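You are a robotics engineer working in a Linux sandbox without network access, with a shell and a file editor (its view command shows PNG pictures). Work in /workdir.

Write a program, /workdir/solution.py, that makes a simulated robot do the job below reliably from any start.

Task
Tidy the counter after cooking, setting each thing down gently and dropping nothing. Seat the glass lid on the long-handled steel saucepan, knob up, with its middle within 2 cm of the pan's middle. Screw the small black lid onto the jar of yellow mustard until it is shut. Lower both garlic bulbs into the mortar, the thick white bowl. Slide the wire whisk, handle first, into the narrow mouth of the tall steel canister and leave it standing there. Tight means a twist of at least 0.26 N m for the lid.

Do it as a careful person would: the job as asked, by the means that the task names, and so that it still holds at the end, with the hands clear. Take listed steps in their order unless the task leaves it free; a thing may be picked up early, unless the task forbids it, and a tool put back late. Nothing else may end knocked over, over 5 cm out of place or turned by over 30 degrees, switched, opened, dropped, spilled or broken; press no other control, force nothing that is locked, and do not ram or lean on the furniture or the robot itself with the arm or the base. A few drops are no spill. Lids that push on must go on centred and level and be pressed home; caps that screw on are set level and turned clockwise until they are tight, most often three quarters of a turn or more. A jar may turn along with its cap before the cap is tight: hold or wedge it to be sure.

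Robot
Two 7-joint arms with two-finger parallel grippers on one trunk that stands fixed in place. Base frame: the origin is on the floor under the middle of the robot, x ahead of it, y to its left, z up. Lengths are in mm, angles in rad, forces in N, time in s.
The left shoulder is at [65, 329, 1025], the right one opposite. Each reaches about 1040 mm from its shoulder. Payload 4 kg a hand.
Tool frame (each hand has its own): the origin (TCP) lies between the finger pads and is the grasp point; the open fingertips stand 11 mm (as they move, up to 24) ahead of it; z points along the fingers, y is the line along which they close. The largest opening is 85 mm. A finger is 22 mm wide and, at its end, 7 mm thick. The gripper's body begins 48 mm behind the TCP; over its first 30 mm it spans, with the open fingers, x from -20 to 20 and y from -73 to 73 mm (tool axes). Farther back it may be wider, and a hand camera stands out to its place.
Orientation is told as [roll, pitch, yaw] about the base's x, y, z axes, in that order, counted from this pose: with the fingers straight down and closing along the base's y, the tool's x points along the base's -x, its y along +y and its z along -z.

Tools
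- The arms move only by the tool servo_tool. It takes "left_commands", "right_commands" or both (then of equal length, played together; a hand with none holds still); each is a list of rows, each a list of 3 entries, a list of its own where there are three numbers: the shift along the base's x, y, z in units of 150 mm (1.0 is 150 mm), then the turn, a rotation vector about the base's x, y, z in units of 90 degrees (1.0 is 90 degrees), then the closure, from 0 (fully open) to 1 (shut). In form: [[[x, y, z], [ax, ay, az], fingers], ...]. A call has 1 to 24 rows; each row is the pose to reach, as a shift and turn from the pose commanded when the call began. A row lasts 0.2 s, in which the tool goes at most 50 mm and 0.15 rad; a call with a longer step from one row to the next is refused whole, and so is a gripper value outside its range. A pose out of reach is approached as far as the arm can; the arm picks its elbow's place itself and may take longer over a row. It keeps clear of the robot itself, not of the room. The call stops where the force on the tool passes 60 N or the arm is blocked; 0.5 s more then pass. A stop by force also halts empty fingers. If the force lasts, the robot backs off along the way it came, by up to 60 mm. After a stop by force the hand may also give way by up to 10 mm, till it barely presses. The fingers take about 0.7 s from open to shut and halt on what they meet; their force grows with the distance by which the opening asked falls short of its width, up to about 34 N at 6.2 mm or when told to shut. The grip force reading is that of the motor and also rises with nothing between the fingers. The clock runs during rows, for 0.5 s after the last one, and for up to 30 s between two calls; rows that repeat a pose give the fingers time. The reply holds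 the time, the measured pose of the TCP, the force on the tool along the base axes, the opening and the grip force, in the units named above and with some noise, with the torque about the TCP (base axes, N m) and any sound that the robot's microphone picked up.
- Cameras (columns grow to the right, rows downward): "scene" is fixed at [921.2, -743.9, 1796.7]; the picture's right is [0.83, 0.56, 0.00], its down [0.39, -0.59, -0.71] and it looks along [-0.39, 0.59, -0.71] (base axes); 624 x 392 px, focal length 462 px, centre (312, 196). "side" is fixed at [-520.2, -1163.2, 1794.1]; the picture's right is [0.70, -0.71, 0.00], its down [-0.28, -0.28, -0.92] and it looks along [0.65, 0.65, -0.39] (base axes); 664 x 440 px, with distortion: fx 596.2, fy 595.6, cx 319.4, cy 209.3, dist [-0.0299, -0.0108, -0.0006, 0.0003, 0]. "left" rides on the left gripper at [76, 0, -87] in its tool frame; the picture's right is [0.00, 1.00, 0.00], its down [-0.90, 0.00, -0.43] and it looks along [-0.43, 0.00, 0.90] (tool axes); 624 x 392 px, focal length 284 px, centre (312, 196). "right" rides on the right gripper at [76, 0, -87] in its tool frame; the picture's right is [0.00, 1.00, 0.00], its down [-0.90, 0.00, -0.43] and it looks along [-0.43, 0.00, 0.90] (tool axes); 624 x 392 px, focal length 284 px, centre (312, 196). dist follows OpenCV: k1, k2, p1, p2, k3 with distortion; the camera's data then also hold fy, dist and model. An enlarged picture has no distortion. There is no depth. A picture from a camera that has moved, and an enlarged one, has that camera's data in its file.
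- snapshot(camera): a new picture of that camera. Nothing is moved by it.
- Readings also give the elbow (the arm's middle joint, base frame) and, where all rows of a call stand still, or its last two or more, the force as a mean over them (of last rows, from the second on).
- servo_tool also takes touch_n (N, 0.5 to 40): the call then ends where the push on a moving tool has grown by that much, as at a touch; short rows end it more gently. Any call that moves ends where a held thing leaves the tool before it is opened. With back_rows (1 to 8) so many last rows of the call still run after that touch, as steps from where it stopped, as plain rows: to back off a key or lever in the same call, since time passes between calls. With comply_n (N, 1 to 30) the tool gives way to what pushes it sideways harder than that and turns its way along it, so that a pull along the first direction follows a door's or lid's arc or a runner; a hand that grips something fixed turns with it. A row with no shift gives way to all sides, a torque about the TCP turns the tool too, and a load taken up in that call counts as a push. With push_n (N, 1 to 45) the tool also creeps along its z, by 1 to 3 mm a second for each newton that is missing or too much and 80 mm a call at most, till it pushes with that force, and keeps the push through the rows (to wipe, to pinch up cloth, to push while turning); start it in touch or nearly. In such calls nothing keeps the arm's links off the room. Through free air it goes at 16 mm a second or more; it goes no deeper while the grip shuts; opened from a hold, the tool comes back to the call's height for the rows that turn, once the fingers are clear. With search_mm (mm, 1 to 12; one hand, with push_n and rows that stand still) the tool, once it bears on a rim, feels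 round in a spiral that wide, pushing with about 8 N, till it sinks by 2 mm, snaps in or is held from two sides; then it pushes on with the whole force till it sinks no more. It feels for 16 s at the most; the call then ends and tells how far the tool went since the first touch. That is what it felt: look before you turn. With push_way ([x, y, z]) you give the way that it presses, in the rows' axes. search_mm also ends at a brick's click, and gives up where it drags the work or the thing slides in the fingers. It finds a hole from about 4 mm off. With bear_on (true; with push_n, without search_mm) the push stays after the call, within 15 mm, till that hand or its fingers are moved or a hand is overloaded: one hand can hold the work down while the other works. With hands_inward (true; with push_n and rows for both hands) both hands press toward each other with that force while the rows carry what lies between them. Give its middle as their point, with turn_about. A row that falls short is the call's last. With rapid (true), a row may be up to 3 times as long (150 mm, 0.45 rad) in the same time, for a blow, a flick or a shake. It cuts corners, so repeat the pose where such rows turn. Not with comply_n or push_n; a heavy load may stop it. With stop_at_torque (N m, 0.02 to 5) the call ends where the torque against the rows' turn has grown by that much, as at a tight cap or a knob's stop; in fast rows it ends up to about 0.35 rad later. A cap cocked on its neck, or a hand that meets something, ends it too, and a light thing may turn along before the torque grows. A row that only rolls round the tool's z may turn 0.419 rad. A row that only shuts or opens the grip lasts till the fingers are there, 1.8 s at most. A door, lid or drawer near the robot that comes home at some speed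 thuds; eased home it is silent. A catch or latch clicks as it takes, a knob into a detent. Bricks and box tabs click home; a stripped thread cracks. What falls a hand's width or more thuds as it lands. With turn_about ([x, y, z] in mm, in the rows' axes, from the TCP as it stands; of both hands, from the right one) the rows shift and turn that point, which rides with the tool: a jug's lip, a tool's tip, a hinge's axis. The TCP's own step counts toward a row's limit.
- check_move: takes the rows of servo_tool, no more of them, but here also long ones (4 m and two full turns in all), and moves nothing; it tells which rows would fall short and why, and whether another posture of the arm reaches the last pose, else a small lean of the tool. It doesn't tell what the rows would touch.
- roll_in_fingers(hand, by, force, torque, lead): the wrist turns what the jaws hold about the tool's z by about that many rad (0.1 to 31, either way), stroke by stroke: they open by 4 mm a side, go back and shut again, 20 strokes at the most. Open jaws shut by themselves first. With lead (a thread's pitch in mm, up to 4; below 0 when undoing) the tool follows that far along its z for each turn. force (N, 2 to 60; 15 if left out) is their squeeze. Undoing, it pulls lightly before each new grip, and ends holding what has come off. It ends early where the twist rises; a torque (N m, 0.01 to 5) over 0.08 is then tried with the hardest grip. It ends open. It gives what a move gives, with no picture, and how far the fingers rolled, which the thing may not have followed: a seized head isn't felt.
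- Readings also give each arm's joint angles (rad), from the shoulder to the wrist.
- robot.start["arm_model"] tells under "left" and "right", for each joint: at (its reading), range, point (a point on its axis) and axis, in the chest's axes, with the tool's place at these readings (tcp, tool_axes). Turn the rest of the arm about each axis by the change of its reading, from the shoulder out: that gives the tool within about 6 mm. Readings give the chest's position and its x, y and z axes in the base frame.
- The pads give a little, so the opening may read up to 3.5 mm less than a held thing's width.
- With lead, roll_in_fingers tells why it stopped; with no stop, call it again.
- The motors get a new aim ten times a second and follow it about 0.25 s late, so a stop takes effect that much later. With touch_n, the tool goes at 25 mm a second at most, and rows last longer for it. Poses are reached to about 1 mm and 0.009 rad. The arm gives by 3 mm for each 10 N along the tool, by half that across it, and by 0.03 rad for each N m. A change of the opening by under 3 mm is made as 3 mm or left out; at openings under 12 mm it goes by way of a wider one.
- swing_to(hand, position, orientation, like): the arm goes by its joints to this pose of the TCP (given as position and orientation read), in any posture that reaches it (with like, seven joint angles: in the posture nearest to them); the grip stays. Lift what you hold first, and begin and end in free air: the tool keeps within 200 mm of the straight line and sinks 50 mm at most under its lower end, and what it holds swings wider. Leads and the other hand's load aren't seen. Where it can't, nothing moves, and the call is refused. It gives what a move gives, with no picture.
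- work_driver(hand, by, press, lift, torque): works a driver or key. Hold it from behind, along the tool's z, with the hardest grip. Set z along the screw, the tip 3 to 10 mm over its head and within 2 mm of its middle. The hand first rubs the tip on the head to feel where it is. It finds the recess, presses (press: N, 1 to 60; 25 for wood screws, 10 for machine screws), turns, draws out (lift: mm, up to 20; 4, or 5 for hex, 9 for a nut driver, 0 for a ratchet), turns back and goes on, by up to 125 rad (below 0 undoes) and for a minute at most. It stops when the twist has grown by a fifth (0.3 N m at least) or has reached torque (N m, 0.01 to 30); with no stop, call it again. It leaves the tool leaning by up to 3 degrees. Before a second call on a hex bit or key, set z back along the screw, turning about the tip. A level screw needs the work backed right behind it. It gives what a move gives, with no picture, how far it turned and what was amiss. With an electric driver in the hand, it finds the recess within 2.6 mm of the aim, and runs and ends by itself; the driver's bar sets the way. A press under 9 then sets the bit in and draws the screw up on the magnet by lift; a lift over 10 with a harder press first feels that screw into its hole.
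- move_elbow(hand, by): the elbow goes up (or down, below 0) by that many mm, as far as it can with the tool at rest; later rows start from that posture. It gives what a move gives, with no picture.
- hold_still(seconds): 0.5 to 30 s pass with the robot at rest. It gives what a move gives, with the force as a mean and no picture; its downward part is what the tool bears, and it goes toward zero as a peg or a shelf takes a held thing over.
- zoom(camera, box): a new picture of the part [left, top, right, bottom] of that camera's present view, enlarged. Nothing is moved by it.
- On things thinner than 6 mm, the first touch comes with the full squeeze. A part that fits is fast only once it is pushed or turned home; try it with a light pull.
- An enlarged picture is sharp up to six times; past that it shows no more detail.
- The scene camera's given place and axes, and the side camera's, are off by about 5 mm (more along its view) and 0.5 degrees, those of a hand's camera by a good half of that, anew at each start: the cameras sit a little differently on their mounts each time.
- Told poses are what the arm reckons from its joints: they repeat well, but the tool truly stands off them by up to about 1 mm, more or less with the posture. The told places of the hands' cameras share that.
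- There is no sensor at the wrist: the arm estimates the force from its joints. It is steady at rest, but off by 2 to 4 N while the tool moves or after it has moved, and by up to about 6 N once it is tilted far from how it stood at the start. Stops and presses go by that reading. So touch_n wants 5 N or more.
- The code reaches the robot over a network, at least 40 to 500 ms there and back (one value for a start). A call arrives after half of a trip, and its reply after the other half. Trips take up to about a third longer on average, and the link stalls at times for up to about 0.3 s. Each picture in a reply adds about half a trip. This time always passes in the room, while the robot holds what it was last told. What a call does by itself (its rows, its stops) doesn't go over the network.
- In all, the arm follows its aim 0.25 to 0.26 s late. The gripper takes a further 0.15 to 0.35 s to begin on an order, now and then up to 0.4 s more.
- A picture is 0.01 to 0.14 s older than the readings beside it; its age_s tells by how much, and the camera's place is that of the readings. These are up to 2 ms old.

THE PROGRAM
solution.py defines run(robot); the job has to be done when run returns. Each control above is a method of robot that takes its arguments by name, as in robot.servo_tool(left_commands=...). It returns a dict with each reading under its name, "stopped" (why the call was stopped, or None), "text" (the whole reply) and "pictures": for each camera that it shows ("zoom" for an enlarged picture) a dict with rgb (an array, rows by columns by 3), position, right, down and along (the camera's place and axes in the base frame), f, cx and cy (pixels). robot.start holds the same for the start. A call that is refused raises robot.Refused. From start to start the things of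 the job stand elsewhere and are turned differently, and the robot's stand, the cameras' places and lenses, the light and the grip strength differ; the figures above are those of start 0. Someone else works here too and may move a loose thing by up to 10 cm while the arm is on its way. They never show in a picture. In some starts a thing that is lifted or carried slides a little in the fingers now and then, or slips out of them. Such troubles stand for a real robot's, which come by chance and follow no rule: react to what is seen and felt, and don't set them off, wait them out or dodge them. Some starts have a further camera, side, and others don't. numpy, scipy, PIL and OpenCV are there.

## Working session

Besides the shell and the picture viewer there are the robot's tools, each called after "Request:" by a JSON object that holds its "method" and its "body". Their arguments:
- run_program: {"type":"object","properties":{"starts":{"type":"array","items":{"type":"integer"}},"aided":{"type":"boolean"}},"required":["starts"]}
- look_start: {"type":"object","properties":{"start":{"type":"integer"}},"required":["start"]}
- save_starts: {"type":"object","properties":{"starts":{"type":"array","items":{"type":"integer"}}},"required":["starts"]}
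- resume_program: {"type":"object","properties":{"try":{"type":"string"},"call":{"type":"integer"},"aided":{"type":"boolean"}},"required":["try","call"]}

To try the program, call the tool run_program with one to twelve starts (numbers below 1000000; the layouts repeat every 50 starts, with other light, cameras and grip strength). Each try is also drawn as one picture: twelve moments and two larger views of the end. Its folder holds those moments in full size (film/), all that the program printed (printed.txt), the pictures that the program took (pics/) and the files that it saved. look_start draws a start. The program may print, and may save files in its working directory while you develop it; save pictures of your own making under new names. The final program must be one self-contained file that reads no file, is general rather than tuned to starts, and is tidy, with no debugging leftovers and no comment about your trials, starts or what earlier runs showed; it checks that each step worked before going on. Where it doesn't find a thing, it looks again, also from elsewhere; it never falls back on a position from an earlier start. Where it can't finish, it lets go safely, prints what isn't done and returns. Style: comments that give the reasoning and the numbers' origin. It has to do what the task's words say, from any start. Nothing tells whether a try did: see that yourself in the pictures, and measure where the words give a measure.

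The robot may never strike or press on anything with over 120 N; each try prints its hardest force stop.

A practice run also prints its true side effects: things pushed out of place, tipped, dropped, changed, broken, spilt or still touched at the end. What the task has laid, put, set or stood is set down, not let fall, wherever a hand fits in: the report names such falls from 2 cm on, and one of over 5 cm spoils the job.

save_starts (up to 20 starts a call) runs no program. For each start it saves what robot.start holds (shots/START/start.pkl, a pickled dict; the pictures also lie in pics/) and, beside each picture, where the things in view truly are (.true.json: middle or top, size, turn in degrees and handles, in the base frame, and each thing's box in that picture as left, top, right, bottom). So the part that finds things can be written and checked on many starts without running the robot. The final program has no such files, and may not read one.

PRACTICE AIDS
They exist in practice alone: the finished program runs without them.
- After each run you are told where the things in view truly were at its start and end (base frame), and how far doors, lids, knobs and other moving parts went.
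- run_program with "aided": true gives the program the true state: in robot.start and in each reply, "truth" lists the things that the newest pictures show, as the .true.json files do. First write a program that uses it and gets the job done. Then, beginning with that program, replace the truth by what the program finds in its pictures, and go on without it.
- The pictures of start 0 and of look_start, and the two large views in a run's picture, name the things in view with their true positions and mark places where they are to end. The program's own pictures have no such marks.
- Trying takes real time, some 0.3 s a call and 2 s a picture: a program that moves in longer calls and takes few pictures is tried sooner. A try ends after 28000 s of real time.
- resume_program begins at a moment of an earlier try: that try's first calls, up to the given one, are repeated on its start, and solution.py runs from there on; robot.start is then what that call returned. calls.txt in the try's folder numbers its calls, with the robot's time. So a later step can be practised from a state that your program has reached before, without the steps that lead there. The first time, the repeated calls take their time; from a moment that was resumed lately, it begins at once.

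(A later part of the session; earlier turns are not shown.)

```bash
cd /workdir; ls; ls dev runs; cat dev/base.py; cat dev/e8.py; cat dev/kin.py; cat dev/viz.py; cat dev/show.sh; cat dev/mont.py
```

```text
dev
pics
runs
shots
solution.py
start0
dev:
base.py
e1.py
e2.py
e3.py
e4.py
e5.py
e6.py
e7.py
e8.py
kin.py
mont.py
show.sh
tab.py
viz.py

runs:
002_start0
003_start0
004_start0
005_start0
006_start0
007_start0
008_start0
009_start0
010_start0
011_start0
import numpy as np, pickle, time
from scipy.spatial.transform import Rotation as Rot
R0=np.diag([-1.,1.,-1.])
def tool_R(o): return Rot.from_euler('xyz',o).as_matrix()@R0
def tool_o(R): return Rot.from_matrix(R@R0).as_euler('xyz')
def rv(v): return Rot.from_rotvec(v).as_matrix()
def pose(az,tilt,roll=0.):
    """tool pointing toward azimuth az (deg), tilted from straight down by tilt; roll 0 = camera on the far side"""
    return rv([0,0,np.radians(az)])@rv([0,-np.radians(tilt),0])@rv([0,0,np.pi+np.radians(roll)])@R0
class B:
    def __init__(s,robot):
        s.r=robot; s.last=robot.start; s.g={'left':0.,'right':0.}; s.n=0
        for h in s.g: s.g[h]=0. if s.last.get(h+'_grip_force',0)<5 else 1.
    def P(s,h): return np.array(s.last[h+'_position'],float)
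    def R(s,h): return tool_R(s.last[h+'_orientation'])
    def keep(s,r):
        if 'left_position' in r or 'right_position' in r:
            s.last={**s.last,**r}
        return r
    def move(s,h,p=None,R=None,g=None,step=40,astep=0.13,rot=None,verbose=True,**kw):
        p0,Ra=s.P(h),s.R(h)
        p=p0 if p is None else np.array(p,float); R=Ra if R is None else R
        w=Rot.from_matrix(R@Ra.T).as_rotvec() if rot is None else np.array(rot,float)
        if g is not None: s.g[h]=g
        n=int(max(1,np.ceil(np.linalg.norm(p-p0)/step),np.ceil(np.linalg.norm(w)/astep)))
        k=0
        while k<n:
            m=min(24,n-k)
            rows=[[list((p-p0)*i/n/150),list(w*i/n/(np.pi/2)),s.g[h]] for i in range(1,m+1)]
            r=s.keep(s.r.servo_tool(**{h+'_commands':rows},**kw)); k+=m
            if r['stopped']: break
        if verbose: s.say(h,r,p)
        return r
    def say(s,h,r,p=None):
        print(h,'t',r.get('clock'),'want',None if p is None else np.round(p,1),'at',r.get(h+'_position'),'o',r.get(h+'_orientation'),'F',r.get(h+'_wrist_force'),'T',r.get(h+'_torque'),'w',r.get(h+'_gripper_width'),r.get(h+'_grip_force'),'q',r.get(h+'_joint angles'),'el',r.get(h+'_elbow'),'STOP' if r['stopped'] else '',r['stopped'] or '',list(r.get('pictures',{})))
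    def grip(s,h,g):
        s.g[h]=g
        r=s.keep(s.r.servo_tool(**{h+'_commands':[[[0,0,0],[0,0,0],g]]})); s.say(h,r); return r
    def swing(s,h,p,R,like=None):
        kw={} if like is None else {'like':list(map(float,like))}
        r=s.keep(s.r.swing_to(hand=h,position=list(map(float,p)),orientation=list(map(float,tool_o(R))),**kw)); s.say(h,r,p); return r
    def campose(s,cp,R): return np.array(cp)-R@np.array([76,0,-87.])
    def zoomat(s,cam,p,rad,pic=None):
        if pic is None:
            R=s.R(cam); pos=s.P(cam)+R@np.array([76,0,-87.]); ri,dn,al=R@[0,1,0],R@[-.9029,0,-.4299],R@[-.4299,0,.9029]; f,cx,cy=s.r.start['pictures'][cam]['f'],312,196
        else: pos,ri,dn,al,f,cx,cy=[pic[k] for k in ('position','right','down','along','f','cx','cy')]
        d=np.array(p)-pos; z=d@al; u=cx+f*(d@ri)/z; v=cy+f*(d@dn)/z; k=f*rad/z
        return s.r.zoom(camera=cam,box=[int(max(0,u-k*1.59)),int(max(0,v-k)),int(min(624,u+k*1.59)),int(min(392,v+k))])
    def truth(s,name,cam='scene'):
        r=s.r.snapshot(camera=cam); t=r['truth']
        t=t['things'] if isinstance(t,dict) else t
        o=[x for x in t if x['name']==name]; print('   TRUTH',[{k:v for k,v in x.items() if k not in('box',)} for x in o]); return o
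import json
def run(robot):
    b=B(robot); rng=np.random.default_rng(int(abs(robot.start['pictures']['scene']['position'][0])*10))
    T={}; log=[]
    def note(t):
        for x in (t['things'] if isinstance(t,dict) else t): T[(x['name'],tuple(x['centre']))]=x
    def snap(h,tag):
        r=robot.snapshot(camera=h); note(r['truth']); p=r['pictures'][h]
        log.append(dict(tag=tag,hand=h,pic=p,P=b.P(h),R=b.R(h),w=b.last[h+'_gripper_width'],truth=r['truth']))
    note(robot.start['truth'])
    R=pose(0,42)
    for h,y in (('left',260),('right',-380)):
        b.swing(h,b.campose([540,y,1400],R),R,[0,0,0,1.2,0,1.2,0])
    snap('left','survey'); snap('right','survey')
    R=pose(-10,42); b.move('left',b.campose([540,20,1400],R),R); snap('left','survey'); b.move('left',[480,300,1280],R)
    R=pose(10,42); b.move('right',b.campose([540,-140,1400],R),R); snap('right','survey')
    def get(n): return [np.array(x['centre']) for k,x in T.items() if k[0]==n]
    def look(h,tag,c,tilt,d,spread=8):
        sh=np.array([60,330 if h=='left' else -330]); az=np.degrees(np.arctan2(c[1]-sh[1],c[0]-sh[0]))
        R=pose(az,tilt); p=np.array(c)-d*R[:,2]+np.r_[rng.normal(0,spread,2),0]
        p0=b.P(h); b.move(h,[p0[0],p0[1],max(p0[2],1150)],verbose=False) if p0[2]<1150 else 0
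        b.move(h,[p[0],p[1],max(p[2],1150)],R,verbose=False); b.move(h,p,R); snap(h,tag)
    c=get('whisk')[0]; look('right','whisk',[c[0]+60,c[1],936],15,110)
    for c in get('garlic bulb'): look('right','garlic',[c[0],c[1],934],35,110)
    c=get('mortar')[0]; look('right','mortar',[c[0],c[1],1006],50,120)
    c=get('steel canister')[0]; look('right','canister',[c[0],c[1],1095],30,110)
    b.move('right',[450,-380,1280],pose(0,30))
    c=get('saucepan lid')[0]; look('left','glass',[c[0],c[1],967],32,110)
    c=get('saucepan')[0]; look('left','pan',[c[0],c[1]-83,1012],40,130)
    c=get('lid')[0]; look('left','cap',[c[0],c[1],928],0,110,4)
    c=get('mustard jar')[0]; look('left','jar',[c[0],c[1],1001],25,110)
    for l in log:
        for k in ('position','right','down','along'): l['pic'][k]=np.array(l['pic'][k])
    pickle.dump(dict(log=log,T=list(T.values())),open('data.pkl','wb'))
class Arm:
    def __init__(s,start,h):
        m=start['arm_model'][h]; c=np.array(start['chest position']); A=np.array(start['chest axes'])
        s.at=np.array(m['at']); s.ax=np.array(m['axis'])@A; s.pt=np.array(m['point'])@A+c
        s.ax/=np.linalg.norm(s.ax,axis=1)[:,None]
        s.lo,s.hi=np.array(m['range']).T; s.tcp=np.array(m['tcp'])@A+c; s.Rt=(np.array(m['tool_axes'])@A).T
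    def fk(s,q):
        R=np.eye(3); t=np.zeros(3); P=[];X=[]
        for i in range(7):
            P.append(R@s.pt[i]+t); X.append(R@s.ax[i])
            Ri=rv(s.ax[i]*(q[i]-s.at[i]))
            t=R@(s.pt[i]-Ri@s.pt[i])+t; R=R@Ri
        return R@s.tcp+t,R@s.Rt,np.array(P),np.array(X)
    def ik(s,p,R,q,it=80):
        q=np.array(q,float)
        for _ in range(it):
            a,Ra,P,X=s.fk(q)
            e=np.r_[(np.array(p)-a)/300,Rot.from_matrix(R@Ra.T).as_rotvec()]
            if np.linalg.norm(e)<1e-4: break
            J=np.r_[np.cross(X,a-P).T/300,X.T]
            d=J.T@np.linalg.solve(J@J.T+1e-3*np.eye(6),e)
            d*=min(1,0.3/np.abs(d).max())
            q=np.clip(q+d,s.lo,s.hi)
        return q,np.linalg.norm(e)
import json,cv2,numpy as np
def load(f):
    p=json.load(open(f.replace('.png','.json')))
    for k in ('position','right','down','along'): p[k]=np.array(p[k],float)
    p['rgb']=cv2.imread(f)[:,:,::-1].copy(); return p
def proj(p,X):
    d=np.asarray(X,float)-p['position']; z=d@p['along']
    return np.stack([p['cx']+p['f']*(d@p['right'])/z,p['cy']+p.get('fy',p['f'])*(d@p['down'])/z],-1)
def plane(p,o,ex,ey,xr,yr,res=0.5,grid=20):
    """rectify onto plane o+x*ex+y*ey; picture x right, y up"""
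    xs=np.arange(xr[0],xr[1],res); ys=np.arange(yr[1],yr[0],-res)
    X=np.array(o)+xs[None,:,None]*np.array(ex)+ys[:,None,None]*np.array(ey)
    uv=(proj(p,X)-0.5).astype(np.float32)
    im=cv2.remap(p['rgb'][:,:,::-1].copy(),uv[...,0],uv[...,1],cv2.INTER_CUBIC)
    if grid:
        ov=im.copy()
        for x in np.arange(np.ceil(xr[0]/grid)*grid,xr[1],grid):
            c=int(round((x-xr[0])/res)); cv2.line(ov,(c,0),(c,im.shape[0]),(0,200,255),1); cv2.putText(im,str(int(x)),(c+1,10),0,0.35,(0,0,255),1);cv2.putText(ov,str(int(x)),(c+1,10),0,0.35,(0,0,255),1)
        for y in np.arange(np.ceil(yr[0]/grid)*grid,yr[1],grid):
            r=int(round((yr[1]-y)/res)); cv2.line(ov,(0,r),(im.shape[1],r),(0,200,255),1); cv2.putText(im,str(int(y)),(0,r-1),0,0.35,(0,0,255),1);cv2.putText(ov,str(int(y)),(0,r-1),0,0.35,(0,0,255),1)
        im=cv2.addWeighted(im,0.7,ov,0.3,0)
    return im
#!/bin/bash
# show.sh scale cols files...
s=$1; c=$2; shift 2
python3 /workdir/dev/mont.py /tmp/m1.png $c "$@"
python3 -c "
import cv2; a=cv2.imread('/tmp/m1.png'); cv2.imwrite('/tmp/m1.png',cv2.resize(a,None,fx=$s,fy=$s,interpolation=cv2.INTER_AREA))"
import sys,cv2,numpy as np
out=sys.argv[1]; cols=int(sys.argv[2]); fs=sys.argv[3:]
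ims=[cv2.imread(f) for f in fs]
h=max(i.shape[0] for i in ims); w=max(i.shape[1] for i in ims)
rows=(len(ims)+cols-1)//cols
M=np.zeros((rows*h,cols*w,3),np.uint8)
for k,i in enumerate(ims):
    r,c=divmod(k,cols); M[r*h:r*h+i.shape[0],c*w:c*w+i.shape[1]]=i
    cv2.putText(M,fs[k][-28:],(c*w+4,r*h+14),0,0.45,(0,255,255),1)
cv2.imwrite(out,M)
```

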